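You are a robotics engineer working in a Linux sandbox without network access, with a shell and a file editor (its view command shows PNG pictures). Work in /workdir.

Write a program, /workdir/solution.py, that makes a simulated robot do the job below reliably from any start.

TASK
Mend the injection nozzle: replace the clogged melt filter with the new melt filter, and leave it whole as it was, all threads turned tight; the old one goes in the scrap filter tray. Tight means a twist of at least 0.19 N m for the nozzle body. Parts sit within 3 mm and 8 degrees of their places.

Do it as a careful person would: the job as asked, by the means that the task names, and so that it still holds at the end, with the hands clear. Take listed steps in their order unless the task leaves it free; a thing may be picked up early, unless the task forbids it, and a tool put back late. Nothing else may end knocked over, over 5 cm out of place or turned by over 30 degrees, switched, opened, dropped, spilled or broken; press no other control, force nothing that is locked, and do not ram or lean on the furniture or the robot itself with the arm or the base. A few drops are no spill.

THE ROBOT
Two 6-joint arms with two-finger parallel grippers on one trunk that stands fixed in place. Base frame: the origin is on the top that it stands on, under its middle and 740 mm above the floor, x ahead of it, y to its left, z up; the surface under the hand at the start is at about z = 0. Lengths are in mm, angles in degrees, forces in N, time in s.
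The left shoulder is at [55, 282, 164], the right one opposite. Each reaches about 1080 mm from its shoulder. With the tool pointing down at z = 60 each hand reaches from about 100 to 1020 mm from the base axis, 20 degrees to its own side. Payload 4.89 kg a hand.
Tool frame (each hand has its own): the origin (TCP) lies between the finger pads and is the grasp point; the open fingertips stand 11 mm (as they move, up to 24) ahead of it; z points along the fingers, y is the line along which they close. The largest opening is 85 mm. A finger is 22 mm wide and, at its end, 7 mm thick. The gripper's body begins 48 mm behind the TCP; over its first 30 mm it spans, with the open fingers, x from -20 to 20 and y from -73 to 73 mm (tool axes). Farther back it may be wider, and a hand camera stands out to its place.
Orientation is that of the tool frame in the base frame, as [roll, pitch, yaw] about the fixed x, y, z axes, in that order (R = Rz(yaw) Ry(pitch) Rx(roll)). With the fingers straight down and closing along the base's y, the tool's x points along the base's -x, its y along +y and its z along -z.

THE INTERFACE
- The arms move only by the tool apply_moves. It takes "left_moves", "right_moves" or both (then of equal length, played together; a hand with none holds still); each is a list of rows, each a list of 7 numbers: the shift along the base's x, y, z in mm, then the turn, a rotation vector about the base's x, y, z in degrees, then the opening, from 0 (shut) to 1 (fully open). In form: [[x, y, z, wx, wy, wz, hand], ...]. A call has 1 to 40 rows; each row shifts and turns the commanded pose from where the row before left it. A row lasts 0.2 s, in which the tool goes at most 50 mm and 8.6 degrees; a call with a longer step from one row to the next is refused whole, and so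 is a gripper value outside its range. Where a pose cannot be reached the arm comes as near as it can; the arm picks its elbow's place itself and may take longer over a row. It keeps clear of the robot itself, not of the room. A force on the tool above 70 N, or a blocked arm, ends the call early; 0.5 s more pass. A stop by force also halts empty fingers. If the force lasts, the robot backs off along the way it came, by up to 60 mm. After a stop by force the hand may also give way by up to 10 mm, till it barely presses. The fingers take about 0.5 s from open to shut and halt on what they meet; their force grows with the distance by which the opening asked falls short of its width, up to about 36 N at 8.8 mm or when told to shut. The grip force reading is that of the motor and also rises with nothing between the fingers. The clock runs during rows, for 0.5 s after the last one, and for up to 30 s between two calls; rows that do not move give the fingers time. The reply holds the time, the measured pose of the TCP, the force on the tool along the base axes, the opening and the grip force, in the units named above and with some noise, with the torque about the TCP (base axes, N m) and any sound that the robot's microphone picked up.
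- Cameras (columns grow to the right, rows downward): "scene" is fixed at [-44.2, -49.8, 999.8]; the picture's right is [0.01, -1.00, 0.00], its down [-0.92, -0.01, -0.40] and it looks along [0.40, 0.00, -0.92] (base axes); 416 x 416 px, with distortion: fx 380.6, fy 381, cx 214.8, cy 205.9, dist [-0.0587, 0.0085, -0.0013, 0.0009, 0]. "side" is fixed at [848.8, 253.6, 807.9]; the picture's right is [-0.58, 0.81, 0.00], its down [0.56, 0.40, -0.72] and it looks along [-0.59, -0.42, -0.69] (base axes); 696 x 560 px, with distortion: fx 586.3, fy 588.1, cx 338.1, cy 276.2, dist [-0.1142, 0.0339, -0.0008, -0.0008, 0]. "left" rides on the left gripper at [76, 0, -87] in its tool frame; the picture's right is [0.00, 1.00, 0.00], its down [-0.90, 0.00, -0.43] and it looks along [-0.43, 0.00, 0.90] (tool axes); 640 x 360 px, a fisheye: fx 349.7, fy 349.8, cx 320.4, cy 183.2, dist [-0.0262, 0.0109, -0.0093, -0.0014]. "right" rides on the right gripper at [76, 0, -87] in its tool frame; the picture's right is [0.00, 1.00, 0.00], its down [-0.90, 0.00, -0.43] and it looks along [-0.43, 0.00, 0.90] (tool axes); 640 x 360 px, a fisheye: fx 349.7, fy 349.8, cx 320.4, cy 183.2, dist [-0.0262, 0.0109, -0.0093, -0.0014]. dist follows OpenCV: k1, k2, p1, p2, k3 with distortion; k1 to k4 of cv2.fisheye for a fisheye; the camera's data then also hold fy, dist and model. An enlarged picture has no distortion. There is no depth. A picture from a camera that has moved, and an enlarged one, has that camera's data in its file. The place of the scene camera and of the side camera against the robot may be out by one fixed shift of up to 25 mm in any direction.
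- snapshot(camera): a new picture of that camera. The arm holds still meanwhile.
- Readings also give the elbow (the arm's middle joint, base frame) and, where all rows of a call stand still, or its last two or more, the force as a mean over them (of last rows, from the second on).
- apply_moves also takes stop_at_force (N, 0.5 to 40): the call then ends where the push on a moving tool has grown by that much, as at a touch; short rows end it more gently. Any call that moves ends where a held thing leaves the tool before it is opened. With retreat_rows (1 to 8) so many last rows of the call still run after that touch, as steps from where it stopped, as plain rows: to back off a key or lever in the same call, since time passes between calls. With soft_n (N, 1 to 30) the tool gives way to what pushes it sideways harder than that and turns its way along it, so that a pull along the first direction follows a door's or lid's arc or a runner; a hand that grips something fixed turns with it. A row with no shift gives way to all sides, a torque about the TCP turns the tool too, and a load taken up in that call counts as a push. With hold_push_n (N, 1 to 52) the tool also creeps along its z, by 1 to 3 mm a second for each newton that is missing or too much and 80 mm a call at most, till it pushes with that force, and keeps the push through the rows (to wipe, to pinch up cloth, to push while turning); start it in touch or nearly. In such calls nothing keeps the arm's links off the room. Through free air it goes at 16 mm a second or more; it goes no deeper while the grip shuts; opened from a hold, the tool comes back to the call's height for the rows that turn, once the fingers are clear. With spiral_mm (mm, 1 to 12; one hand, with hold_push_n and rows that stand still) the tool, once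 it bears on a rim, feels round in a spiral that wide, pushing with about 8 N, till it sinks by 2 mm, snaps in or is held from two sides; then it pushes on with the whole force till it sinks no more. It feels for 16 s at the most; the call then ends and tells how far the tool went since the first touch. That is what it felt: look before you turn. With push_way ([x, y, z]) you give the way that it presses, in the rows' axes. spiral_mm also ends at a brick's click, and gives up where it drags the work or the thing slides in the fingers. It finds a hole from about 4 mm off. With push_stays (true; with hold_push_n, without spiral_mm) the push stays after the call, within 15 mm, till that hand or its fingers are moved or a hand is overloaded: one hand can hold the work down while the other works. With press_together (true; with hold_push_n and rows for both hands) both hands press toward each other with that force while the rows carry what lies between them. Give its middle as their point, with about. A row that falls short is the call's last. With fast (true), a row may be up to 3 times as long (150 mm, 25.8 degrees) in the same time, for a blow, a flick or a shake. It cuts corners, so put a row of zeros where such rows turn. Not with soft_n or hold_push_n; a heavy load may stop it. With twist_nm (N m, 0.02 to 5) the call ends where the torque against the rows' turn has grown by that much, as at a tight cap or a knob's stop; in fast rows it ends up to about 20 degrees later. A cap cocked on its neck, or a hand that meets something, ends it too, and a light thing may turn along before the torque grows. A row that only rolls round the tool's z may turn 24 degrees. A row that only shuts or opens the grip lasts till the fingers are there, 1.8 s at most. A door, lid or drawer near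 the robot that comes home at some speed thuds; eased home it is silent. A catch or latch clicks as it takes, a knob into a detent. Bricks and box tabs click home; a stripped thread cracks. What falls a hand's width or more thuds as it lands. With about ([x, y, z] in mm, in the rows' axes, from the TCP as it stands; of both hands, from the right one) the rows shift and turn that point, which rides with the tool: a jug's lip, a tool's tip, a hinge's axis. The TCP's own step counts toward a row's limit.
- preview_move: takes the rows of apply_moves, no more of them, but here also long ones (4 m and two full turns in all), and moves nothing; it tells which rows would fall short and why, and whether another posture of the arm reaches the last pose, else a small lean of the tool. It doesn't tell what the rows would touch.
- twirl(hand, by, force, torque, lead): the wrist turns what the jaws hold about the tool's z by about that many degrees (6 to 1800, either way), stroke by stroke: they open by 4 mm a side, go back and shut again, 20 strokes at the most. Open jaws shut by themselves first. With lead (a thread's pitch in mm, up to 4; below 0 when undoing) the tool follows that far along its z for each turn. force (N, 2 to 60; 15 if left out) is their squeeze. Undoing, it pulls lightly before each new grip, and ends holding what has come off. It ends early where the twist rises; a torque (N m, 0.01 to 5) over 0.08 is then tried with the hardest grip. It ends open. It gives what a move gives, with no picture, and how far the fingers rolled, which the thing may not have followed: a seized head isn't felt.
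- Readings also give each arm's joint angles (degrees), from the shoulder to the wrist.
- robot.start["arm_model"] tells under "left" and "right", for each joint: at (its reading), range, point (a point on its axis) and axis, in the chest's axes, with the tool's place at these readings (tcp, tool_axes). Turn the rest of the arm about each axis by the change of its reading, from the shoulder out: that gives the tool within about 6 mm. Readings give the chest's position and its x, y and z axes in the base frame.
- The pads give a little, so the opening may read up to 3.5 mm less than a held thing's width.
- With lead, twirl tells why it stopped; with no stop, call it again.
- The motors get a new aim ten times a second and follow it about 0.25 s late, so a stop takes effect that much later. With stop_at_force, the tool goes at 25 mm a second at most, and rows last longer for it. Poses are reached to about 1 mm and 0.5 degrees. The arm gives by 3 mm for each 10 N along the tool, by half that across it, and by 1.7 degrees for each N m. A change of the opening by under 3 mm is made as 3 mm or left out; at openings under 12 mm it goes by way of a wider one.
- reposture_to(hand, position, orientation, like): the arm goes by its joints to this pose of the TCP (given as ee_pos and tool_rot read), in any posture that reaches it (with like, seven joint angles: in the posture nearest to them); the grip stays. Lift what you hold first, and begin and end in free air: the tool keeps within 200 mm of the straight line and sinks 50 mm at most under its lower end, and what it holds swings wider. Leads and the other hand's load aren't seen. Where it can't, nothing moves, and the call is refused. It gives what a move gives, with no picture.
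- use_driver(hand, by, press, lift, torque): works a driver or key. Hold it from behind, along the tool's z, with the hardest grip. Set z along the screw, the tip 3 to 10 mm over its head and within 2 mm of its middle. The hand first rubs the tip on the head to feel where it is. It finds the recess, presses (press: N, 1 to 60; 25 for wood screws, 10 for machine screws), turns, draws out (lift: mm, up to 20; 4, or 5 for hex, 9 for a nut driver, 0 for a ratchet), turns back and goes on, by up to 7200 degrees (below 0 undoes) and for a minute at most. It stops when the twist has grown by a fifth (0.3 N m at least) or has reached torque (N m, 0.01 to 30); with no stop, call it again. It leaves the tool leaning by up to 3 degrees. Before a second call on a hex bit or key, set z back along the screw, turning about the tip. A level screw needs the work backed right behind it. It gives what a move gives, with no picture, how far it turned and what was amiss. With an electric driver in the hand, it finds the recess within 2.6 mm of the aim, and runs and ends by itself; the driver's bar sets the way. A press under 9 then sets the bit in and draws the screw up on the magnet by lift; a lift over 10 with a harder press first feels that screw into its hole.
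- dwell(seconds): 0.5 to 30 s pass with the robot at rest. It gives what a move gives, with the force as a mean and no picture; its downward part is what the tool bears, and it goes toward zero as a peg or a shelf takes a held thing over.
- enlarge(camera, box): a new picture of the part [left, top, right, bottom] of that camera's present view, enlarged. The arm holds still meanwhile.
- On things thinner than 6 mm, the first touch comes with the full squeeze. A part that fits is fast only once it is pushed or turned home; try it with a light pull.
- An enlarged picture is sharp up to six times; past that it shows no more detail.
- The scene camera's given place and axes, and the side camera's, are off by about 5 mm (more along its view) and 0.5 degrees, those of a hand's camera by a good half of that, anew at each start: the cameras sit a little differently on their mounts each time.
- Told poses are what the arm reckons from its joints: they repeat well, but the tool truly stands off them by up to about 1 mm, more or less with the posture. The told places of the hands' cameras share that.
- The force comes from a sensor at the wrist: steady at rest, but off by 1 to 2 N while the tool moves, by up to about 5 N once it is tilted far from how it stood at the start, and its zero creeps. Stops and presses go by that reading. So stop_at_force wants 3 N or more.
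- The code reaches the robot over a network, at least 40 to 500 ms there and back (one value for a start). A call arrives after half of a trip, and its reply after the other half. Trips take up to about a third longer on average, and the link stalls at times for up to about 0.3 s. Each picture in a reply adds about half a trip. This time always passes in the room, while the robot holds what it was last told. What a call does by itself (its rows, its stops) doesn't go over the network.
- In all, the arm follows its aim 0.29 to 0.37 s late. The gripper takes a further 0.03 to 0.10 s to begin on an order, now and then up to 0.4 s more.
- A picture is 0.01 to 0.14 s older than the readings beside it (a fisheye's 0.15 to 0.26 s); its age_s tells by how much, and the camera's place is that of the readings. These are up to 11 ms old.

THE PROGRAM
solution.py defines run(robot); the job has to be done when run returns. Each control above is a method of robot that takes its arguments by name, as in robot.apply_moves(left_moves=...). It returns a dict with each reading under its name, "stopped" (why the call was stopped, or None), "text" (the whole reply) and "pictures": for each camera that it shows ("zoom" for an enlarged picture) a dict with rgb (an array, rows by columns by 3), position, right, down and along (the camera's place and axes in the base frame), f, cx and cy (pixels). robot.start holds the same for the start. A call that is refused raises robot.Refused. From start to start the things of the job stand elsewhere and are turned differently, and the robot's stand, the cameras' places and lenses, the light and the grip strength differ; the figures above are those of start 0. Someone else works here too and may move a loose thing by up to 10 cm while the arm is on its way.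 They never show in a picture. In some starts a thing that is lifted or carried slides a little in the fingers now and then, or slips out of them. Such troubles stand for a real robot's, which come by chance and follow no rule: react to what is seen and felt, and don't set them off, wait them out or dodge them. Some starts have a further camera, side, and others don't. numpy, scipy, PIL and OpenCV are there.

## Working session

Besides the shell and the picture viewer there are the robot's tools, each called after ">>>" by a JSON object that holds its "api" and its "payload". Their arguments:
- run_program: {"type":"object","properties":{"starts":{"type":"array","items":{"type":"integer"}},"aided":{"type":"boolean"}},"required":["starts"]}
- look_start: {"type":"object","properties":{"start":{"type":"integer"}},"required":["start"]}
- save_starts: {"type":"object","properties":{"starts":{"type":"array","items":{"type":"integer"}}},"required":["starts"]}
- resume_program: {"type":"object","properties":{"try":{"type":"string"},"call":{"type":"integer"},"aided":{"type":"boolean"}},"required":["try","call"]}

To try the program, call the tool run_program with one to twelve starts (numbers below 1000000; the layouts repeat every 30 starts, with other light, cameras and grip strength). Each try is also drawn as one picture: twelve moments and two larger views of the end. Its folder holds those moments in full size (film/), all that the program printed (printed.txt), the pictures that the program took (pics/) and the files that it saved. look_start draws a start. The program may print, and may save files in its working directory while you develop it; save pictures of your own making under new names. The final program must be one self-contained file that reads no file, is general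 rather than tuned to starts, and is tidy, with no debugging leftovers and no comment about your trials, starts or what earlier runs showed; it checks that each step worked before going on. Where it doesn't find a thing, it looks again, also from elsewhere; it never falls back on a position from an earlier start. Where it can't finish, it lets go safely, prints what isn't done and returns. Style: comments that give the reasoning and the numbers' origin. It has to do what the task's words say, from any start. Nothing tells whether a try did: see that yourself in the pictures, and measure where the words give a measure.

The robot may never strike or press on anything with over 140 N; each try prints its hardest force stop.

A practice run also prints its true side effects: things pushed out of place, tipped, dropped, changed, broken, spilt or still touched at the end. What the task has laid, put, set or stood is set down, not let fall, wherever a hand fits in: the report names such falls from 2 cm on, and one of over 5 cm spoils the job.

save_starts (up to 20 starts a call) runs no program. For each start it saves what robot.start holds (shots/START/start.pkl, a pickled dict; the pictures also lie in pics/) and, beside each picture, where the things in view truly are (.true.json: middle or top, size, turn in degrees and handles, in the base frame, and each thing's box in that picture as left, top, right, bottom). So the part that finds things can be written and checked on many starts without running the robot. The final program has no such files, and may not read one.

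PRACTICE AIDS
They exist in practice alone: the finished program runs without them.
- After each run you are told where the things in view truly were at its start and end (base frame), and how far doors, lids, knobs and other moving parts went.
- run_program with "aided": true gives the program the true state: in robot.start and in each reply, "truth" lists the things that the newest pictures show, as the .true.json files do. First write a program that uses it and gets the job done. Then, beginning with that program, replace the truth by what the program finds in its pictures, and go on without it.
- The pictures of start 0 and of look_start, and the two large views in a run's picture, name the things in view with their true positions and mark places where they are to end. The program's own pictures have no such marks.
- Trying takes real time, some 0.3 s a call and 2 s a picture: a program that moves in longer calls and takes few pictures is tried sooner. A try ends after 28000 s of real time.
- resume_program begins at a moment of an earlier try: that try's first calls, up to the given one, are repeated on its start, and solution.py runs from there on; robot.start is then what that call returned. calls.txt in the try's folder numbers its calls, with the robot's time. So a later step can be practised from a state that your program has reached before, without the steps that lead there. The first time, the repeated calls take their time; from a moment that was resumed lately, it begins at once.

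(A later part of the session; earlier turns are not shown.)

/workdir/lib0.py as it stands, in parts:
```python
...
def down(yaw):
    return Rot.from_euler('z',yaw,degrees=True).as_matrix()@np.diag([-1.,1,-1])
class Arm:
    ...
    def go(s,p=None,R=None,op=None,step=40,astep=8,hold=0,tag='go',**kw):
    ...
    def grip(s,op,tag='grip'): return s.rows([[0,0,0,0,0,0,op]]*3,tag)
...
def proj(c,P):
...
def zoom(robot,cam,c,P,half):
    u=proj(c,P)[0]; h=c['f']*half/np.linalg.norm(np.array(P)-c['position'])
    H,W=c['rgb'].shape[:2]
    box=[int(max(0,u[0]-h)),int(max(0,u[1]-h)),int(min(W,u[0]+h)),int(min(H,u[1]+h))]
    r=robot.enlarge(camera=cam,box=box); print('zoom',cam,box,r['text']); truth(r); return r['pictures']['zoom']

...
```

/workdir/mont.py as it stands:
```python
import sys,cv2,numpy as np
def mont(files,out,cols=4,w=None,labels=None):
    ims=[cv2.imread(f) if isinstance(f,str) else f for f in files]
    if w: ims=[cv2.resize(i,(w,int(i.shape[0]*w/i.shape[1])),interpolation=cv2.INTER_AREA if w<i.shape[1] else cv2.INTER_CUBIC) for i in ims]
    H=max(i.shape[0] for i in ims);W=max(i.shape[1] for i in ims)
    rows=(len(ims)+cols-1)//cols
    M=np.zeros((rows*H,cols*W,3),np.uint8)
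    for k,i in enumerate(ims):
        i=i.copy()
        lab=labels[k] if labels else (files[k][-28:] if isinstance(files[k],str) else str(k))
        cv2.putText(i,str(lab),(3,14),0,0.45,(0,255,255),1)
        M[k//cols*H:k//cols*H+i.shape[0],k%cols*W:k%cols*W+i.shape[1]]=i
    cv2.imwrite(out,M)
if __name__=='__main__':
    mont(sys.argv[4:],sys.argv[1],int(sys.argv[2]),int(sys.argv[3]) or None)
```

```bash
cd /workdir; cat runs/009_start0/printed.txt | cut -c1-220 | head -70; tail -3 runs/009_start0/calls.txt
```

```text
go: t=312.1 p=[298.2 -40.  155. ] rot=[-179.9, 0.1, -109.7] F=[ 0.1 -1.  -5.6] T=[0.13 0.02 0.02] w=34.8 g=35.7 q=[40.5, -1.9, 0.0, 121.2, 119.4, 90.0, -29.8] stop=None
go: t=316.1 p=[301.2 -40.1 149.1] rot=[-179.9, 0.0, 155.2] F=[-0.5 -0.2 -5.7] T=[ 0.   -0.08  0.01] w=34.8 g=36.1 q=[40.3, -1.1, 0.0, 121.4, 120.1, 90.0, 65.1] stop=None
settle: t=317.6 p=[300.1 -40.1 150.1] rot=[-179.9, -0.1, 154.7] F=[-0.3  0.  -5.5] T=[-0.04 -0.04  0.01] w=34.8 g=36.3 q=[40.4, -1.3, 0.0, 121.4, 119.9, 90.0, 65.7] stop=None
settle: t=319.2 p=[300.1 -40.1 149.6] rot=[-179.9, -0.1, 155.2] F=[-0.6  0.  -5.2] T=[-0.04 -0.09  0.  ] w=34.8 g=35.8 q=[40.4, -1.3, 0.0, 121.4, 120.0, 90.0, 65.2] stop=None
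settle: t=320.8 p=[299.9 -40.4 150.4] rot=[179.9, 0.4, 154.7] F=[-0.4 -0.4 -5.4] T=[ 0.04 -0.06  0.01] w=34.8 g=35.6 q=[40.5, -1.5, 0.0, 121.6, 120.3, 90.3, 65.8] stop=None
settle: t=322.3 p=[299.9 -40.4 149.9] rot=[-179.9, -0.1, 155.2] F=[-0.3 -0.7 -5.1] T=[ 0.08 -0.04 -0.01] w=34.8 g=36.1 q=[40.3, -1.3, 0.0, 121.4, 119.9, 90.0, 65.1] stop=None
      T nozzle body [301.0, -41.0, 141.0] [41.0, 47.0, 90.0] -90.0 0 [96.0, 186.0]
go: t=325.0 p=[299.7 -40.2 120.1] rot=[-179.9, -0.1, 155.2] F=[-0.5 -0.5 -5. ] T=[ 0.06 -0.06  0.02] w=34.8 g=35.9 q=[40.3, 1.3, 0.0, 124.0, 125.1, 90.0, 65.1] stop=None
settle: t=326.6 p=[301.  -40.4 119.5] rot=[-179.8, -0.1, 155.2] F=[-0.6 -0.2 -5.4] T=[ 0.01 -0.08  0.02] w=34.8 g=35.7 q=[40.3, 1.4, 0.0, 124.0, 125.2, 90.0, 65.1] stop=None
settle: t=328.1 p=[299.9 -40.5 120. ] rot=[179.7, -0.3, 154.7] F=[-0.9 -0.1 -5.4] T=[ 0.   -0.13  0.02] w=34.8 g=35.7 q=[40.1, 1.0, 0.0, 124.3, 125.5, 89.6, 65.4] stop=None
settle: t=329.7 p=[299.9 -40.4 120.5] rot=[179.9, 0.3, 155.2] F=[-0.3 -0.4 -5.3] T=[ 0.04 -0.04  0.01] w=34.8 g=36.0 q=[40.5, 1.1, 0.0, 124.2, 125.5, 90.3, 65.3] stop=None
settle: t=331.3 p=[300.8 -40.2 119.5] rot=[-179.9, -0.1, 154.8] F=[-0.2 -0.5 -5.5] T=[ 0.04 -0.02  0.  ] w=34.8 g=36.2 q=[40.3, 1.4, 0.0, 124.0, 125.3, 90.0, 65.5] stop=None
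      T nozzle body [301.0, -41.0, 111.0] [41.0, 47.0, 90.0] -91.0 0 [66.0, 156.0]
go: t=334.1 p=[301.  -40.3 109.5] rot=[-179.9, 0.0, 154.8] F=[ 0.   0.  -3.4] T=[-0.03 -0.11  0.02] w=34.8 g=35.7 q=[40.3, 2.3, 0.0, 124.8, 127.1, 90.0, 65.5] stop=stopped in row 8 (right hand): the force on the tool cha
      T nozzle body [302.0, -41.0, 101.0] [41.0, 47.0, 90.0] -91.0 1 [55.0, 146.0]
go: t=336.3 p=[300.9 -40.5 109.5] rot=[-179.8, -0.1, 154.8] F=[-0.6 -0.4 -4.6] T=[ 0.06 -0.08  0.02] w=34.8 g=36.2 q=[40.3, 2.3, 0.0, 124.8, 127.0, 90.0, 65.4] stop=stopped in row 3 (right hand): the force on the tool ch
      T nozzle body [302.0, -41.0, 101.0] [41.0, 47.0, 90.0] -91.0 2 [55.0, 147.0]
roll: t=339.7 p=[300.5 -40.5 109.2] rot=[-179.7, -0.2, 95.0] F=[-0.6 -0.6 -5.6] T=[ 0.07 -0.08  0.01] w=34.8 g=36.0 q=[40.1, 2.3, 0.0, 125.0, 127.1, 89.7, 125.1] stop=None
      T nozzle body [300.0, -42.0, 101.0] [41.0, 47.0, 90.0] -150.0 2 [55.0, 146.0]
grip: t=342.0 p=[300.7 -40.3 109.4] rot=[-179.7, -0.2, 95.0] F=[-0.5 -0.4 -0.4] T=[ 0.05 -0.07  0.01] w=42.4 g=0.0 q=[40.1, 2.3, 0.0, 124.9, 127.1, 89.7, 125.1] stop=None
      T nozzle body [300.0, -40.0, 91.0] [41.0, 47.0, 90.0] -150.0 0 [46.0, 136.0]
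roll: t=346.3 p=[300.6 -40.4 109.1] rot=[-180.0, -0.1, 19.9] F=[-0.5 -0.5 -0.7] T=[ 0.06 -0.06  0.  ] w=42.4 g=0.0 q=[40.3, 2.3, 0.0, 125.1, 127.4, 90.0, -159.6] stop=None
grip: t=348.1 p=[300.5 -40.  109.2] rot=[-179.9, -0.1, 19.8] F=[-1.5  2.1 -0.4] T=[ 0.07 -0.08 -0.02] w=34.4 g=36.3 q=[40.3, 2.3, 0.0, 125.1, 127.5, 90.0, -159.5] stop=None
      T nozzle body [300.0, -40.0, 91.0] [41.0, 47.0, 90.0] -150.0 0 [46.0, 136.0]
roll: t=355.1 p=[300.3 -39.7 107.3] rot=[-179.9, -0.2, 68.0] F=[ 0.2 -0.1 -0.8] T=[ 0.02 -0.05  0.02] w=34.4 g=36.1 q=[40.3, 2.4, 0.0, 125.2, 127.8, 89.8, 152.2] stop=None
      T nozzle body [300.0, -40.0, 89.0] [41.0, 47.0, 90.0] -102.0 0 [44.0, 134.0]
grip: t=357.4 p=[300.3 -39.7 107.3] rot=[-179.9, -0.2, 68.0] F=[-0.2 -0.3 -0.7] T=[ 0.02 -0.03  0.01] w=43.2 g=0.0 q=[40.3, 2.4, 0.0, 125.2, 127.8, 89.8, 152.2] stop=None
      T nozzle body [300.0, -40.0, 89.0] [41.0, 47.0, 90.0] -102.0 0 [44.0, 134.0]
roll: t=362.1 p=[300.1 -40.5 107.1] rot=[-179.7, -0.2, 20.3] F=[-0.3 -0.8 -1. ] T=[ 0.11 -0.06  0.01] w=43.2 g=0.1 q=[40.2, 2.3, 0.0, 125.4, 128.0, 89.8, -160.1] stop=None
grip: t=363.8 p=[300.1 -40.1 107.3] rot=[180.0, -0.1, 20.3] F=[-0.2 -0.1 -0.7] T=[ 0.03 -0.03  0.02] w=34.4 g=35.5 q=[40.4, 2.5, 0.0, 125.2, 127.8, 90.0, -159.9] stop=None
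      T nozzle body [300.0, -40.0, 89.0] [41.0, 47.0, 90.0] -102.0 0 [44.0, 134.0]
roll: t=370.9 p=[300.  -40.1 105.8] rot=[-180.0, -0.1, 68.2] F=[ 0.1 -0.2 -0.2] T=[ 0.03 -0.03  0.02] w=34.4 g=36.2 q=[40.3, 2.6, 0.0, 125.3, 128.1, 90.0, 152.2] stop=None
      T nozzle body [300.0, -40.0, 88.0] [41.0, 47.0, 90.0] -54.0 0 [43.0, 133.0]
grip: t=373.1 p=[300.  -40.1 105.8] rot=[-180.0, -0.1, 68.2] F=[-0.2 -0.3 -0.5] T=[ 0.02 -0.03  0.01] w=42.0 g=0.1 q=[40.3, 2.6, 0.0, 125.3, 128.1, 89.9, 152.1] stop=None
      T nozzle body [300.0, -40.0, 88.0] [41.0, 47.0, 90.0] -54.0 0 [43.0, 133.0]
roll: t=377.8 p=[299.8 -40.1 105.4] rot=[-180.0, -0.1, 20.3] F=[ 0.  -0.6 -0.2] T=[0.07 0.   0.01] w=42.0 g=0.1 q=[40.4, 2.7, 0.0, 125.4, 128.1, 90.1, -159.9] stop=None
grip: t=379.6 p=[299.9 -40.2 105.4] rot=[179.9, -0.1, 20.3] F=[ 0.9 -1.2 -0.3] T=[0.   0.06 0.03] w=34.8 g=36.1 q=[40.4, 2.7, 0.0, 125.4, 128.1, 90.1, -159.8] stop=None
      T nozzle body [300.0, -40.0, 88.0] [41.0, 47.0, 90.0] -54.0 0 [43.0, 133.0]
roll: t=386.6 p=[300.  -40.2 103.6] rot=[179.9, -0.1, 68.2] F=[-0.1 -0.3  0. ] T=[0.02 0.   0.02] w=34.8 g=35.6 q=[40.4, 2.8, 0.0, 125.5, 128.5, 90.0, 152.2] stop=None
      T nozzle body [300.0, -40.0, 86.0] [41.0, 47.0, 90.0] -6.0 0 [41.0, 131.0]
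grip: t=388.7 p=[300.  -40.2 103.6] rot=[179.9, -0.1, 68.2] F=[-0.4 -0.5 -0.2] T=[ 0.03 -0.05  0.01] w=42.4 g=0.1 q=[40.4, 2.8, 0.0, 125.5, 128.5, 90.0, 152.2] stop=None
      T nozzle body [300.0, -40.0, 86.0] [41.0, 47.0, 90.0] -6.0 0 [41.0, 131.0]
roll: t=393.4 p=[299.8 -40.1 103.1] rot=[179.9, -0.1, 20.5] F=[ 0.  -0.4 -0.5] T=[ 0.04 -0.01  0.02] w=42.4 g=0.1 q=[40.4, 2.9, 0.0, 125.5, 128.5, 90.1, -160.1] stop=None
grip: t=395.1 p=[299.9 -40.2 103.2] rot=[179.9, -0.1, 20.5] F=[ 0.  -0.3 -0.3] T=[ 0.   -0.02  0.03] w=34.8 g=35.6 q=[40.4, 2.9, 0.0, 125.5, 128.5, 90.1, -160.1] stop=None
      T nozzle body [300.0, -40.0, 86.0] [41.0, 47.0, 90.0] -6.0 0 [41.0, 131.0]
roll: t=399.1 p=[300.1 -40.  102.2] rot=[179.9, -0.1, -116.0] F=[-0.8 -0.6 -0.7] T=[ 0.08 -0.11 -0.32] w=34.4 g=36.1 q=[40.4, 3.0, 0.0, 125.4, 128.4, 90.0, -23.6] stop=stopped in row 14 (right hand): the torque grew by t
      T nozzle body [300.0, -40.0, 85.0] [41.0, 47.0, 90.0] -150.0 0 [40.0, 130.0]
roll: t=401.7 p=[300.2 -39.9 102.2] rot=[180.0, -0.1, -117.4] F=[-0.2 -0.7 -0.2] T=[ 0.07 -0.13  0.53] w=34.4 g=35.4 q=[40.4, 3.1, 0.0, 125.4, 128.4, 90.0, -22.2] stop=None
      T nozzle body [300.0, -40.0, 85.0] [41.0, 47.0, 90.0] -150.0 0 [40.0, 130.0]
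roll: t=404.4 p=[300.2 -39.9 102.1] rot=[180.0, 0.0, -120.2] F=[ 0.2 -0.6 -0.7] T=[ 0.07 -0.08  0.51] w=34.8 g=35.3 q=[40.4, 3.1, 0.0, 125.4, 128.5, 90.0, -19.4] stop=None
      T nozzle body [300.0, -40.0, 85.0] [41.0, 47.0, 90.0] -150.0 0 [40.0, 130.0]
roll: t=407.1 p=[300.3 -39.8 102.1] rot=[180.0, 0.0, -123.4] F=[ 0.1 -0.4 -0.5] T=[ 0.02 -0.04  0.41] w=34.8 g=35.6 q=[40.4, 3.1, 0.0, 125.4, 128.5, 90.0, -16.2] stop=None
      T nozzle body [300.0, -40.0, 85.0] [41.0, 47.0, 90.0] -150.0 0 [40.0, 130.0]
roll: t=409.9 p=[300.3 -39.8 102.1] rot=[180.0, 0.0, -126.5] F=[-0.4 -0.5 -0.1] T=[ 0.03 -0.1   0.36] w=34.8 g=36.0 q=[40.4, 3.1, 0.0, 125.4, 128.5, 90.0, -13.1] stop=None
      T nozzle body [300.0, -40.0, 85.0] [41.0, 47.0, 90.0] -150.0 0 [40.0, 130.0]
roll: t=412.5 p=[300.4 -39.7 102.1] rot=[-180.0, 0.0, -129.9] F=[-0.4 -0.6 -0.3] T=[ 0.04 -0.1   0.28] w=34.8 g=35.6 q=[40.4, 3.1, 0.0, 125.4, 128.5, 90.0, -9.7] stop=None
      T nozzle body [300.0, -40.0, 85.0] [41.0, 47.0, 90.0] -150.0 0 [40.0, 130.0]
roll: t=415.2 p=[300.4 -39.7 102.1] rot=[180.0, 0.0, -132.9] F=[-0.6 -0.5 -0.5] T=[ 0.03 -0.12  0.19] w=34.8 g=36.1 q=[40.4, 3.1, 0.0, 125.4, 128.5, 90.0, -6.7] stop=None
      T nozzle body [300.0, -40.0, 85.0] [41.0, 47.0, 90.0] -150.0 0 [40.0, 130.0]
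153 412.9 s snapshot
154 415.2 s apply_moves
155 415.5 s snapshot
```

```bash
cd /workdir; 
cat > e7.py <<'E'
import pickle
def run(robot):
    A=Arm(robot,'right'); B=Arm(robot,'left'); side=robot.start['pictures']['side']
    def log(tag): print('POSE',tag,json.dumps([A.p.tolist(),A.R.tolist(),A.width]))
    B.go([450,480,420])
    p=np.array([520,-60,400.]); A.go(p+[0,0,-0])
    v=p+[0,0,60]-side['position']; v/=np.linalg.norm(v)
    z=np.array([0,0,-1.]); z=z-v*(v@z); z/=np.linalg.norm(z)
    for y in (v,np.cross(z,v)):
        for sg in (1,-1):
            yy=y*sg; R=np.stack([np.cross(yy,z),yy,z],1)
            if R[0,0]<0: break
        A.go(R=R,hold=2); print(R)
        for op in (1,0.3):
            A.grip(op); log('g'); zoom(robot,'side',side,A.p-70*z,110)
    A.go(R=down(0),op=1)
    for yaw,zz in ((0,330),(90,330),(180,330),(90,200),(0,200),(-90,200),(-120,170)):
        A.go(R=down((yaw+np.degrees(np.arctan2(-A.cR[1,0],-A.cR[0,0]))%360)/2) if 0 else None,p=[300,-40,max(zz,A.cp[2])])
        A.go([300,-40,zz],down(yaw),hold=3); log('v')
        r=robot.snapshot(camera='right')
        c=zoom(robot,'right',r['pictures']['right'],[300,-40,20],75); print({k:v for k,v in c.items() if k!='rgb'},c['rgb'].shape)
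E
cat lib0.py e7.py > solution.py; python3 - <<'E'
import json,glob
for s in (0,5,7,11,12,13,15,18,14):
    th={}
    for f in glob.glob(f'/workdir/shots/{s}/pics/*.true.json'):
        for t in json.load(open(f))['things']:
            if t['name'] not in ('brass bush','sealing ring','heater band','scrap'): th[(t['name'],tuple(t.get('centre',t.get('top'))))]=t
    print(s,[(k[0],k[1]) for k in th if 'bin' in k[0] or not any(w in k[0] for w in('nozzle','filter'))])
E
```

```text
0 [('parts bin', (650.0, 480.0, 60.0)), ('parts bin', (650.0, -560.0, 60.0))]
5 [('parts bin', (500.0, 710.0, 60.0)), ('parts bin', (500.0, -330.0, 60.0))]
7 [('parts bin', (500.0, -330.0, 60.0))]
11 [('parts bin', (500.0, -330.0, 60.0))]
12 [('parts bin', (400.0, -330.0, 60.0))]
13 [('parts bin', (500.0, -330.0, 60.0)), ('parts bin', (500.0, 710.0, 60.0))]
15 [('parts bin', (500.0, -330.0, 60.0))]
18 [('parts bin', (550.0, -560.0, 60.0))]
14 []
```

>>> {"api": "run_program", "payload": {"starts": [0], "aided": true}}

```text
start 0: the program ran to its end; ended at 64 s after 41 calls; force stops 0; side effects: none; picture: runs/010_start0/film.png
truly, at the start (base frame, mm): new melt filter middle [313.0, 41.0, 23.0], turned -177.0 degrees; heater band middle [297.0, -40.0, 78.0], turned -90.0 degrees; nozzle body middle [300.0, -40.0, 85.0], turned -90.0 degrees; scrap top [205.0, 104.0, 4.0], turned -79.0 degrees; nozzle leaflet middle [468.0, -115.0, 133.0], turned -96.0 degrees; brass bush middle [576.0, 440.0, 15.0], turned 180.0 degrees; parts bin middle [650.0, 480.0, 60.0], turned -89.0 degrees; brass bush middle [574.0, 479.0, 15.0], turned 180.0 degrees; parts bin middle [650.0, -560.0, 60.0], turned -89.0 degrees; sealing ring middle [591.0, -532.0, 8.0], turned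 180.0 degrees; brass bush middle [574.0, 520.0, 15.0], turned 180.0 degrees; brass bush middle [626.0, 522.0, 15.0], turned 180.0 degrees; sealing ring middle [589.0, -586.0, 8.0], turned 180.0 degrees; sealing ring middle [649.0, -588.0, 8.0], turned 180.0 degrees
truly, at the end (base frame, mm): new melt filter middle [313.0, 41.0, 23.0], turned -177.0 degrees; heater band middle [297.0, -40.0, 78.0], turned -90.0 degrees; nozzle body middle [300.0, -40.0, 85.0], turned -90.0 degrees; scrap top [205.0, 104.0, 4.0], turned -79.0 degrees; nozzle leaflet middle [468.0, -115.0, 133.0], turned -96.0 degrees; scrap filter tray middle [205.0, 104.0, 13.0], turned -79.0 degrees; filter block middle [290.0, -240.0, 9.0], turned -90.0 degrees; brass bush middle [574.0, 479.0, 15.0], turned 180.0 degrees; brass bush middle [574.0, 520.0, 15.0], turned 180.0 degrees; brass bush middle [576.0, 440.0, 15.0], turned 180.0 degrees; parts bin middle [650.0, 480.0, 60.0], turned -89.0 degrees; brass bush middle [626.0, 522.0, 15.0], turned 180.0 degrees
0.0] -90.0 0 [40.0, 130.0]
{'position': array([224. , -40.5, 286.1]), 'right': array([-0.,  1., -0.]), 'down': array([0.9 , 0.  , 0.43]), 'along': array([ 0.43, -0.  , -0.9 ]), 'f': 1061.9, 'cx': 317.7, 'cy': 523.4, 'age_s': 0.195} (640, 640, 3)
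go: t=54.4 p=[300.  -40.4 200.2] rot=[180.0, 0.0, -179.9] F=[-0.6  0.  -0.5] T=[-0.01 -0.09  0.01] w=85.2 g=0.1 q=[40.4, -4.8, 0.0, 116.5, 111.8, 90.0, 40.2] stop=None
go: t=58.4 p=[299.9 -40.5 200.6] rot=[-179.9, 0.0, 90.2] F=[-0.2  0.2 -0.9] T=[-0.05 -0.04  0.01] w=85.2 g=0.1 q=[40.3, -4.8, 0.0, 116.4, 111.6, 89.9, 130.2] stop=None
POSE v [[299.9, -40.5, 200.6], [[-0.0034906514152235, 0.9999923845803572, -0.0017453177327606496], [0.9999939076577903, 0.003490646098658712, -6.092332930453031e-06], [-1.0842021724855044e-19, -0.0017453283658983227, -0.9999984769132877]], 85.2]
zoom right [225, 29, 415, 218] 3.04 times; it has an f, cx and cy of its own
      T new melt filter [313.0, 41.0, 23.0] [18.0, 18.0, 46.0] -177.0 0 [0.0, 46.0]
      T heater band [297.0, -40.0, 78.0] [43.0, 48.0, 32.0] -90.0 0 [62.0, 94.0]
      T nozzle body [300.0, -40.0, 85.0] [41.0, 47.0, 90.0] -90.0 0 [40.0, 130.0]
{'position': array([300. ,  35.8, 286.6]), 'right': array([ 1.,  0., -0.]), 'down': array([ 0.  , -0.9 ,  0.43]), 'along': array([ 0.  , -0.43, -0.9 ]), 'f': 1062.7, 'cx': 321.2, 'cy': 525.0, 'age_s': 0.194} (640, 640, 3)
go: t=60.5 p=[299.9 -40.5 200.6] rot=[-179.9, 0.0, 90.2] F=[ 0.   0.2 -0.5] T=[-0.05  0.01  0.01] w=85.2 g=0.1 q=[40.3, -4.8, 0.0, 116.4, 111.6, 89.9, 130.1] stop=None
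go: t=62.9 p=[300.1 -40.2 170.1] rot=[-179.8, 0.1, 59.9] F=[-0.7  0.  -0.6] T=[-0.01 -0.11  0.02] w=85.2 g=0.1 q=[40.3, -2.8, 0.0, 119.5, 116.5, 89.9, 160.4] stop=None
POSE v [[300.1, -40.2, 170.1], [[0.5015099733151176, 0.8651430944008084, -0.003895237613328639], [0.8651501028690719, -0.5015129525749142, 0.00024063504857214989], [-0.001745328365898309, -0.00349064609865885, -0.9999923845803573]], 85.2]
zoom right [214, 30, 425, 241] 2.72 times; it has an f, cx and cy of its own
      T new melt filter [313.0, 41.0, 23.0] [18.0, 18.0, 46.0] -177.0 0 [0.0, 46.0]
      T heater band [297.0, -40.0, 78.0] [43.0, 48.0, 32.0] -90.0 0 [62.0, 94.0]
      T nozzle body [300.0, -40.0, 85.0] [41.0, 47.0, 90.0] -90.0 0 [40.0, 130.0]
{'position': array([339.1,  25.6, 256.2]), 'right': array([ 0.87, -0.5 , -0.  ]), 'down': array([-0.45, -0.78,  0.43]), 'along': array([-0.22, -0.37, -0.9 ]), 'f': 951.2, 'cx': 322.8, 'cy': 470.0, 'age_s': 0.174} (640, 640, 3)
```

```bash
cd /workdir; grep -v "  T " runs/010_start0/printed.txt | cut -c1-330 | tail -32; ls runs/010_start0/pics/*.png; python3 mont.py v/m.png 4 460 $(ls runs/010_start0/pics/*.png | grep -v 000_)
```

```text
zoom right [255, 28, 385, 158] 4.44 times; it has an f, cx and cy of its own
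{'position': array([223.9, -41. , 416.4]), 'right': array([-0.,  1.,  0.]), 'down': array([0.9 , 0.  , 0.43]), 'along': array([ 0.43,  0.  , -0.9 ]), 'f': 1552.0, 'cx': 321.9, 'cy': 752.2, 'age_s': 0.182} (640, 640, 3)
go: t=29.9 p=[300.3 -40.2 330.4] rot=[179.8, 0.1, 180.0] F=[-0.4  0.1 -0.1] T=[-0.02 -0.07  0.02] w=85.2 g=0.1 q=[40.3, -8.6, 0.0, 100.4, 92.0, 89.9, 40.3] stop=None
go: t=33.9 p=[300.1 -40.2 330.1] rot=[179.8, 0.1, -90.2] F=[-0.3 -0.1 -0.1] T=[ 0.   -0.04  0.02] w=85.2 g=0.1 q=[40.2, -8.5, 0.0, 100.3, 91.7, 89.8, -49.6] stop=None
POSE v [[300.1, -40.2, 330.1], [[-0.0034906460986588294, -0.9999878366189078, -0.0034845378531668057], [-0.999992384580357, 0.003484537853166785, 0.0017574917469903458], [-0.001745328365898309, 0.0034906460986588498, -0.9999923845803571]], 85.2]
zoom right [254, 29, 384, 159] 4.44 times; it has an f, cx and cy of its own
{'position': array([ 300.4, -117. ,  416. ]), 'right': array([-1.,  0.,  0.]), 'down': array([0.  , 0.9 , 0.43]), 'along': array([-0.  ,  0.43, -0.9 ]), 'f': 1553.7, 'cx': 326.8, 'cy': 747.4, 'age_s': 0.188} (640, 640, 3)
go: t=36.1 p=[300.1 -40.2 330.1] rot=[179.8, 0.1, -90.2] F=[0. 0. 0.] T=[-0.01  0.    0.01] w=85.2 g=0.0 q=[40.2, -8.5, 0.0, 100.3, 91.7, 89.8, -49.6] stop=None
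go: t=40.0 p=[300.1 -40.2 329.8] rot=[-180.0, 0.0, -0.1] F=[-0.3 -0.4 -0.2] T=[ 0.05 -0.04  0.01] w=85.2 g=0.1 q=[40.3, -8.5, 0.0, 100.4, 91.8, 90.0, -139.6] stop=None
POSE v [[300.1, -40.2, 329.8], [[0.9999984769132877, -0.0017453283658983088, 2.1374107967584444e-19], [-0.0017453283658983088, -0.9999984769132877, 1.224644933904086e-16], [0.0, -1.224646799147353e-16, -1.0]], 85.2]
zoom right [254, 29, 384, 159] 4.44 times; it has an f, cx and cy of its own
{'position': array([376.8, -40.7, 415.8]), 'right': array([-0., -1.,  0.]), 'down': array([-0.9 ,  0.  ,  0.43]), 'along': array([-0.43, -0.  , -0.9 ]), 'f': 1553.7, 'cx': 326.8, 'cy': 747.4, 'age_s': 0.187} (640, 640, 3)
go: t=42.1 p=[300.1 -40.2 329.8] rot=[-180.0, 0.0, -0.1] F=[-0.2 -0.5  0.1] T=[ 0.08 -0.03  0.01] w=85.2 g=0.1 q=[40.3, -8.5, 0.0, 100.4, 91.8, 90.0, -139.6] stop=None
go: t=46.1 p=[300.1 -40.3 200.4] rot=[-180.0, 0.0, -89.8] F=[-0.7  0.6  0. ] T=[-0.08 -0.09  0.  ] w=85.2 g=0.0 q=[40.3, -4.8, 0.0, 116.5, 111.7, 90.0, -49.9] stop=None
POSE v [[300.1, -40.3, 200.4], [[0.003490651415223811, -0.9999939076577905, 1.224639338179967e-16], [-0.9999939076577905, -0.003490651415223811, 4.274815082593159e-19], [-1.232595164407831e-32, -1.2246467991473535e-16, -1.0000000000000002]], 85.2]
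zoom right [226, 31, 415, 220] 3.06 times; it has an f, cx and cy of its own
{'position': array([ 300.6, -116.8,  286.4]), 'right': array([-1., -0., -0.]), 'down': array([-0.  ,  0.9 ,  0.43]), 'along': array([-0.  ,  0.43, -0.9 ]), 'f': 1070.6, 'cx': 319.4, 'cy': 519.3, 'age_s': 0.199} (640, 640, 3)
go: t=48.3 p=[300.  -40.3 200.4] rot=[-180.0, 0.0, -89.8] F=[-0.4  0.3 -0.3] T=[-0.06 -0.06  0.01] w=85.2 g=0.0 q=[40.3, -4.8, 0.0, 116.5, 111.7, 90.0, -49.9] stop=None
go: t=52.3 p=[300.  -40.4 200.2] rot=[180.0, 0.0, -179.9] F=[-0.6  0.  -0.4] T=[ 0.   -0.08  0.02] w=85.2 g=0.0 q=[40.4, -4.8, 0.0, 116.5, 111.8, 90.0, 40.3] stop=None
POSE v [[300.0, -40.4, 200.2], [[-0.9999984769132877, -0.0017453283658983227, -2.1374107967584615e-19], [-0.0017453283658983227, 0.9999984769132877, 1.224644933904086e-16], [1.2037062152420224e-35, 1.224646799147353e-16, -1.0]], 85.2]
zoom right [226, 29, 416, 219] 3.04 times; it has an f, cx and cy of its own
{'position': array([224. , -40.5, 286.1]), 'right': array([-0.,  1., -0.]), 'down': array([0.9 , 0.  , 0.43]), 'along': array([ 0.43, -0.  , -0.9 ]), 'f': 1061.9, 'cx': 317.7, 'cy': 523.4, 'age_s': 0.195} (640, 640, 3)
go: t=54.4 p=[300.  -40.4 200.2] rot=[180.0, 0.0, -179.9] F=[-0.6  0.  -0.5] T=[-0.01 -0.09  0.01] w=85.2 g=0.1 q=[40.4, -4.8, 0.0, 116.5, 111.8, 90.0, 40.2] stop=None
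go: t=58.4 p=[299.9 -40.5 200.6] rot=[-179.9, 0.0, 90.2] F=[-0.2  0.2 -0.9] T=[-0.05 -0.04  0.01] w=85.2 g=0.1 q=[40.3, -4.8, 0.0, 116.4, 111.6, 89.9, 130.2] stop=None
POSE v [[299.9, -40.5, 200.6], [[-0.0034906514152235, 0.9999923845803572, -0.0017453177327606496], [0.9999939076577903, 0.003490646098658712, -6.092332930453031e-06], [-1.0842021724855044e-19, -0.0017453283658983227, -0.9999984769132877]], 85.2]
zoom right [225, 29, 415, 218] 3.04 times; it has an f, cx and cy of its own
{'position': array([300. ,  35.8, 286.6]), 'right': array([ 1.,  0., -0.]), 'down': array([ 0.  , -0.9 ,  0.43]), 'along': array([ 0.  , -0.43, -0.9 ]), 'f': 1062.7, 'cx': 321.2, 'cy': 525.0, 'age_s': 0.194} (640, 640, 3)
go: t=60.5 p=[299.9 -40.5 200.6] rot=[-179.9, 0.0, 90.2] F=[ 0.   0.2 -0.5] T=[-0.05  0.01  0.01] w=85.2 g=0.1 q=[40.3, -4.8, 0.0, 116.4, 111.6, 89.9, 130.1] stop=None
go: t=62.9 p=[300.1 -40.2 170.1] rot=[-179.8, 0.1, 59.9] F=[-0.7  0.  -0.6] T=[-0.01 -0.11  0.02] w=85.2 g=0.1 q=[40.3, -2.8, 0.0, 119.5, 116.5, 89.9, 160.4] stop=None
POSE v [[300.1, -40.2, 170.1], [[0.5015099733151176, 0.8651430944008084, -0.003895237613328639], [0.8651501028690719, -0.5015129525749142, 0.00024063504857214989], [-0.001745328365898309, -0.00349064609865885, -0.9999923845803573]], 85.2]
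zoom right [214, 30, 425, 241] 2.72 times; it has an f, cx and cy of its own
{'position': array([339.1,  25.6, 256.2]), 'right': array([ 0.87, -0.5 , -0.  ]), 'down': array([-0.45, -0.78,  0.43]), 'along': array([-0.22, -0.37, -0.9 ]), 'f': 951.2, 'cx': 322.8, 'cy': 470.0, 'age_s': 0.174} (640, 640, 3)
runs/010_start0/pics/000_left.png
runs/010_start0/pics/000_right.png
runs/010_start0/pics/000_scene.png
runs/010_start0/pics/000_side.png
runs/010_start0/pics/006_zoom.png
runs/010_start0/pics/008_zoom.png
runs/010_start0/pics/012_zoom.png
runs/010_start0/pics/014_zoom.png
runs/010_start0/pics/019_right.png
runs/010_start0/pics/020_zoom.png
runs/010_start0/pics/025_right.png
runs/010_start0/pics/026_zoom.png
runs/010_start0/pics/030_right.png
runs/010_start0/pics/031_zoom.png
runs/010_start0/pics/035_right.png
runs/010_start0/pics/036_zoom.png
runs/010_start0/pics/040_right.png
runs/010_start0/pics/041_zoom.png
runs/010_start0/pics/045_right.png
runs/010_start0/pics/046_zoom.png
runs/010_start0/pics/049_right.png
runs/010_start0/pics/050_zoom.png
```

View /workdir/v/m.png

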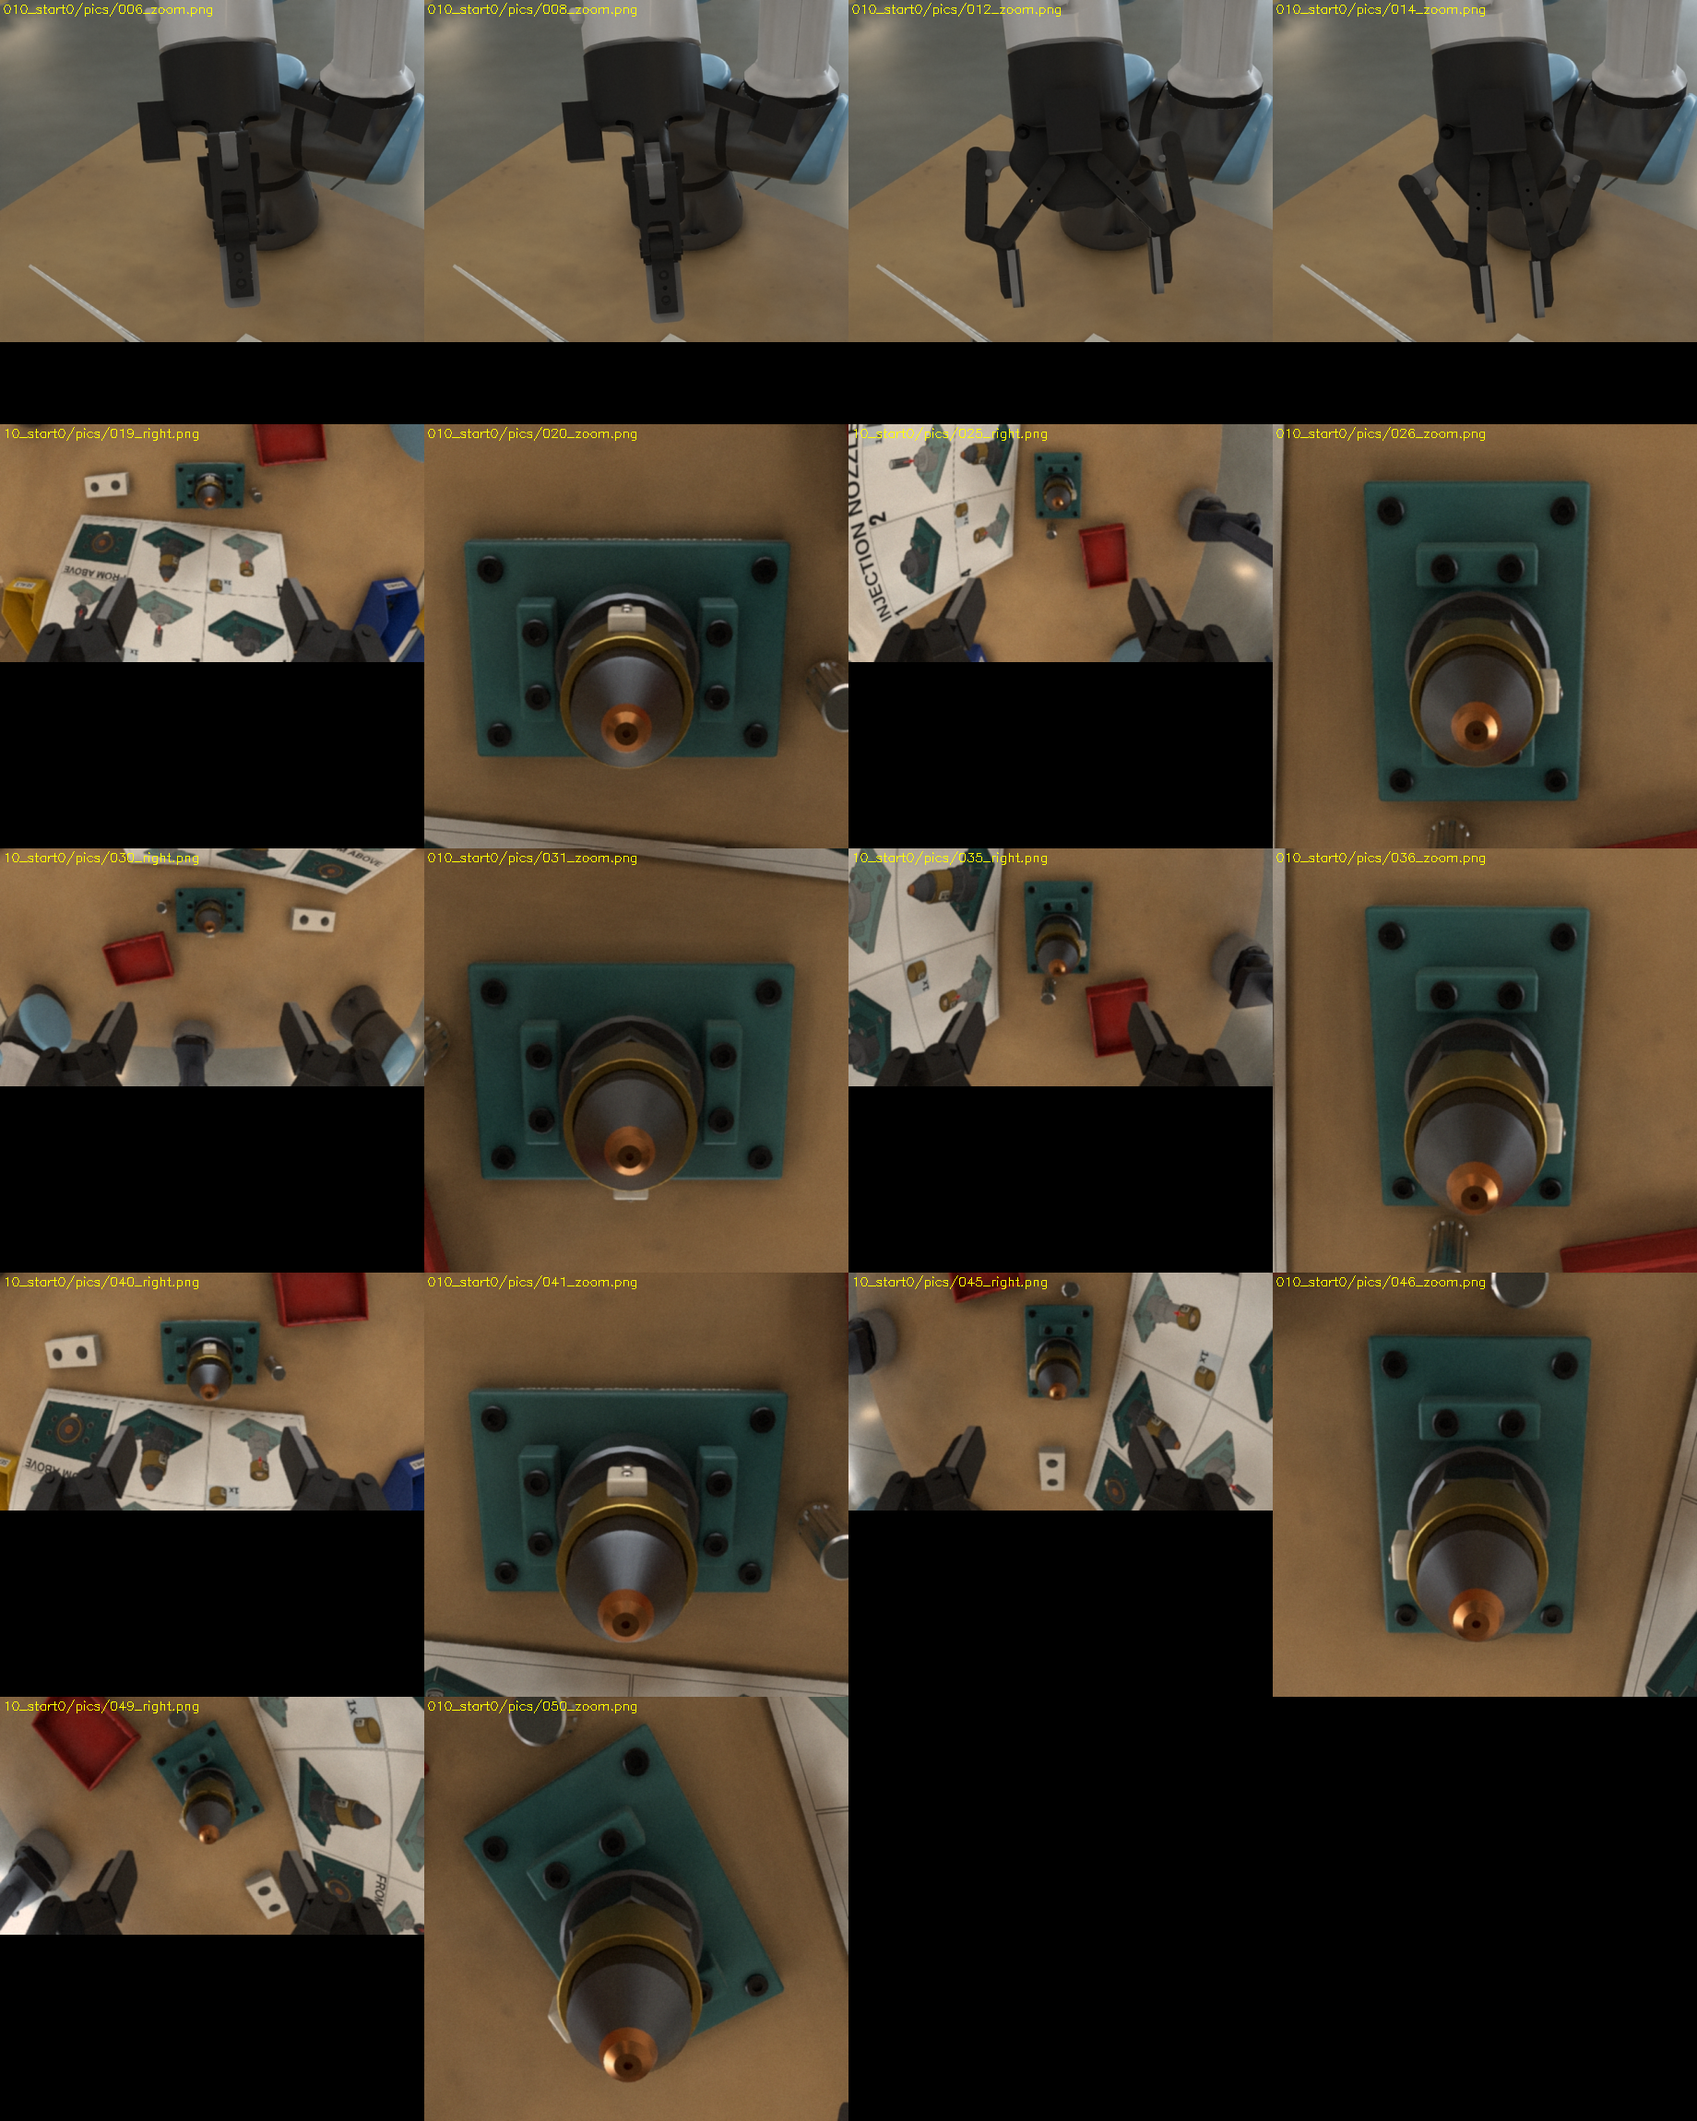

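```bash
cd /workdir; cat > dv.py <<'E'
import json,cv2,numpy as np,glob,pickle
from lib0 import proj
from mont import mont
from scipy.optimize import least_squares
from scipy.spatial.transform import Rotation as Rot
def load(f):
    c=json.load(open(f.replace('.png','.json')))
    for k in ('position','right','down','along'): c[k]=np.array(c[k],float)
    c['rgb']=cv2.imread(f)[:,:,::-1].copy(); return c
def rectify(c,o,ex,ey,w,h,s=1):
    u,v=np.meshgrid((np.arange(int(w*s))+.5)/s,(np.arange(int(h*s))+.5)/s)
    P=np.array(o)+u[...,None]*np.array(ex)+v[...,None]*np.array(ey)
    q=proj(c,P.reshape(-1,3)).reshape(*u.shape,2).astype(np.float32)
    return cv2.remap(c['rgb'],q[...,0],q[...,1],cv2.INTER_CUBIC)
def things(s):
    th={}
    for f in glob.glob(f'/workdir/shots/{s}/pics/*.true.json'):
        for t in json.load(open(f))['things']: th[t['name']]=t
    return th
E
cat > g1.py <<'E'
from dv import *
D='runs/010_start0/pics/'
V=[load(D+f'{n:03d}_zoom.png') for n in (20,26,31,36,41,46,50)]
# blobs near guesses
def blob(c,P,r=7):
    u=proj(c,P)[0]; s=c['f']/((np.array(P)-c['position'])@c['along']); h=int(r*s)
    x0,y0=int(u[0])-h,int(u[1])-h
    if x0<0 or y0<0: return None
    g=cv2.GaussianBlur(c['rgb'][y0:y0+2*h,x0:x0+2*h,1].astype(np.float32),(0,0),1)
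    m=(g<0.5*(np.percentile(g,70)+np.percentile(g,15))).astype(np.uint8)
    cs,_=cv2.findContours(m,cv2.RETR_EXTERNAL,cv2.CHAIN_APPROX_NONE); k=max(cs,key=cv2.contourArea); M=cv2.moments(k)
    a=M['m00']/s/s
    return np.array([M['m10']/M['m00']+x0,M['m01']/M['m00']+y0]),a
def tip(c):
    P=[300,-40,130];u=proj(c,P)[0]; s=c['f']/((np.array(P)-c['position'])@c['along']); h=int(6*s);x0,y0=int(u[0])-h,int(u[1])-h
    g=c['rgb'][y0:y0+2*h,x0:x0+2*h,0].astype(np.float32)
    a=cv2.GaussianBlur(g,(0,0),.9*s)
    m=cv2.GaussianBlur(g,(0,0),4*s)
    y,x=np.unravel_index(np.argmin(a/m),a.shape); return np.array([x+x0,y+y0])
obs=[]
for i,c in enumerate(V):
    for sx in (-1,1):
        for sy in (-1,1):
            b=blob(c,[300+sx*29,-40+sy*47,12])
            if b and 45<b[1]<75: obs.append((i,sx,sy,b[0]))
            print(i,sx,sy,b)
    obs.append((i,0,0,tip(c)))
def corr(c,x):
    B=np.stack([c['right'],c['down'],c['along']],1); d=dict(c); d['position']=c['position']+B@x[:3]
    B=B@Rot.from_rotvec(x[3:6],degrees=True).as_matrix(); d['right'],d['down'],d['along']=B.T; return d
def res(x):
    r=[]
    for i,sx,sy,u in obs:
        P=[x[6],x[7],130] if sx==0 else [x[6]+sx*x[8],x[7]+sy*x[9],x[10]]
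        r+=list(proj(corr(V[i],x),P)[0]-u)
    return np.array(r)
s=least_squares(res,[0,0,0,0,0,0,300,-40,29,47,12],loss='soft_l1'); print(s.x, res(s.x).reshape(-1,2).round(1).tolist())
np.save('v/cal0.npy',s.x)
x=s.x
ims=[]
for i,z in ((4,10),(4,26),(1,10),(4,94),(4,122),(3,82)):
    im=rectify(corr(V[i],x),[x[6]-60,x[7]-60,z],[0,1,0],[1,0,0],120,120,5)[:,:,::-1].copy()
    for k in range(0,601,50):
        im[k%600,::4]=255; im[::4,k%600]=255
    ims.append(im)
mont(ims,'v/m.png',3)
E
python3 g1.py
```

```text
0 -1 -1 (array([113.07, 219.13]), np.float64(41.12453216215279))
0 -1 1 (array([512.82, 222.06]), np.float64(69.98992115967515))
0 1 -1 (array([125.92, 462.51]), np.float64(27.636330420704752))
0 1 1 (array([499.07, 462.96]), np.float64(53.51209538528314))
1 -1 -1 (array([436.74, 132.14]), np.float64(72.82383121635586))
1 -1 1 (array([424.32, 530.38]), np.float64(43.653149593105006))
1 1 -1 (array([184.05, 133.71]), np.float64(40.30090842201889))
1 1 1 (array([201.48, 530.19]), np.float64(37.08302848489394))
2 -1 -1 (array([505.4, 463.1]), np.float64(63.31999429850957))
2 -1 1 (array([127.09, 462.25]), np.float64(36.77150008690171))
2 1 -1 (array([518.42, 216.5 ]), np.float64(75.48324192418384))
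2 1 1 (array([113.42, 217.12]), np.float64(44.259179846766436))
3 -1 -1 (array([436.29, 135.62]), np.float64(69.1349631565863))
3 -1 1 (array([416.27, 509.81]), np.float64(53.59942708315441))
3 1 -1 (array([184.43, 135.18]), np.float64(42.81763102297697))
3 1 1 (array([204.07, 508.13]), np.float64(47.560059315770744))
4 -1 -1 (array([115.69, 221.3 ]), np.float64(37.500804811721096))
4 -1 1 (array([509.89, 224.06]), np.float64(67.82533368148711))
4 1 -1 (array([132.35, 448.87]), np.float64(31.73701771804306))
4 1 1 (array([490.96, 450.05]), np.float64(65.0684789099591))
5 -1 -1 (array([206.  , 509.48]), np.float64(41.54714215658437))
5 -1 1 (array([187.64, 138.6 ]), np.float64(60.056454134282866))
5 1 -1 (array([421.73, 510.88]), np.float64(48.16074548637331))
5 1 1 (array([440.58, 140.38]), np.float64(72.08381603151838))
6 -1 -1 (array([303.52, 512.11]), np.float64(75.86345092521474))
6 -1 1 (array([112.79, 229.11]), np.float64(51.514387996655245))
6 1 -1 (array([501.25, 431.91]), np.float64(64.44347839936367))
6 1 1 (array([319.85,  99.21]), np.float64(69.99644821447073))
[  2.04   0.7   -6.63   0.11   0.13  -0.06 300.4  -40.44  31.29  51.26  11.7 ] [[0.2, -0.8], [0.9, 1.9], [3.7, 0.4], [0.7, 0.2], [2.1, -1.1], [-0.9, 0.2], [1.6, -0.8], [-0.6, -0.5], [0.8, 0.1], [-3.5, 0.7], [-0.8, 1.7], [-2.1, -1.1], [-1.3, -0.7], [-0.3, 0.2], [0.8, 0.2], [-1.7, 1.9], [-1.7, 0.0], [2.5, -0.1], [-1.6, -0.8], [-3.0, -0.3], [-0.7, 0.8], [1.2, -0.3]]
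```

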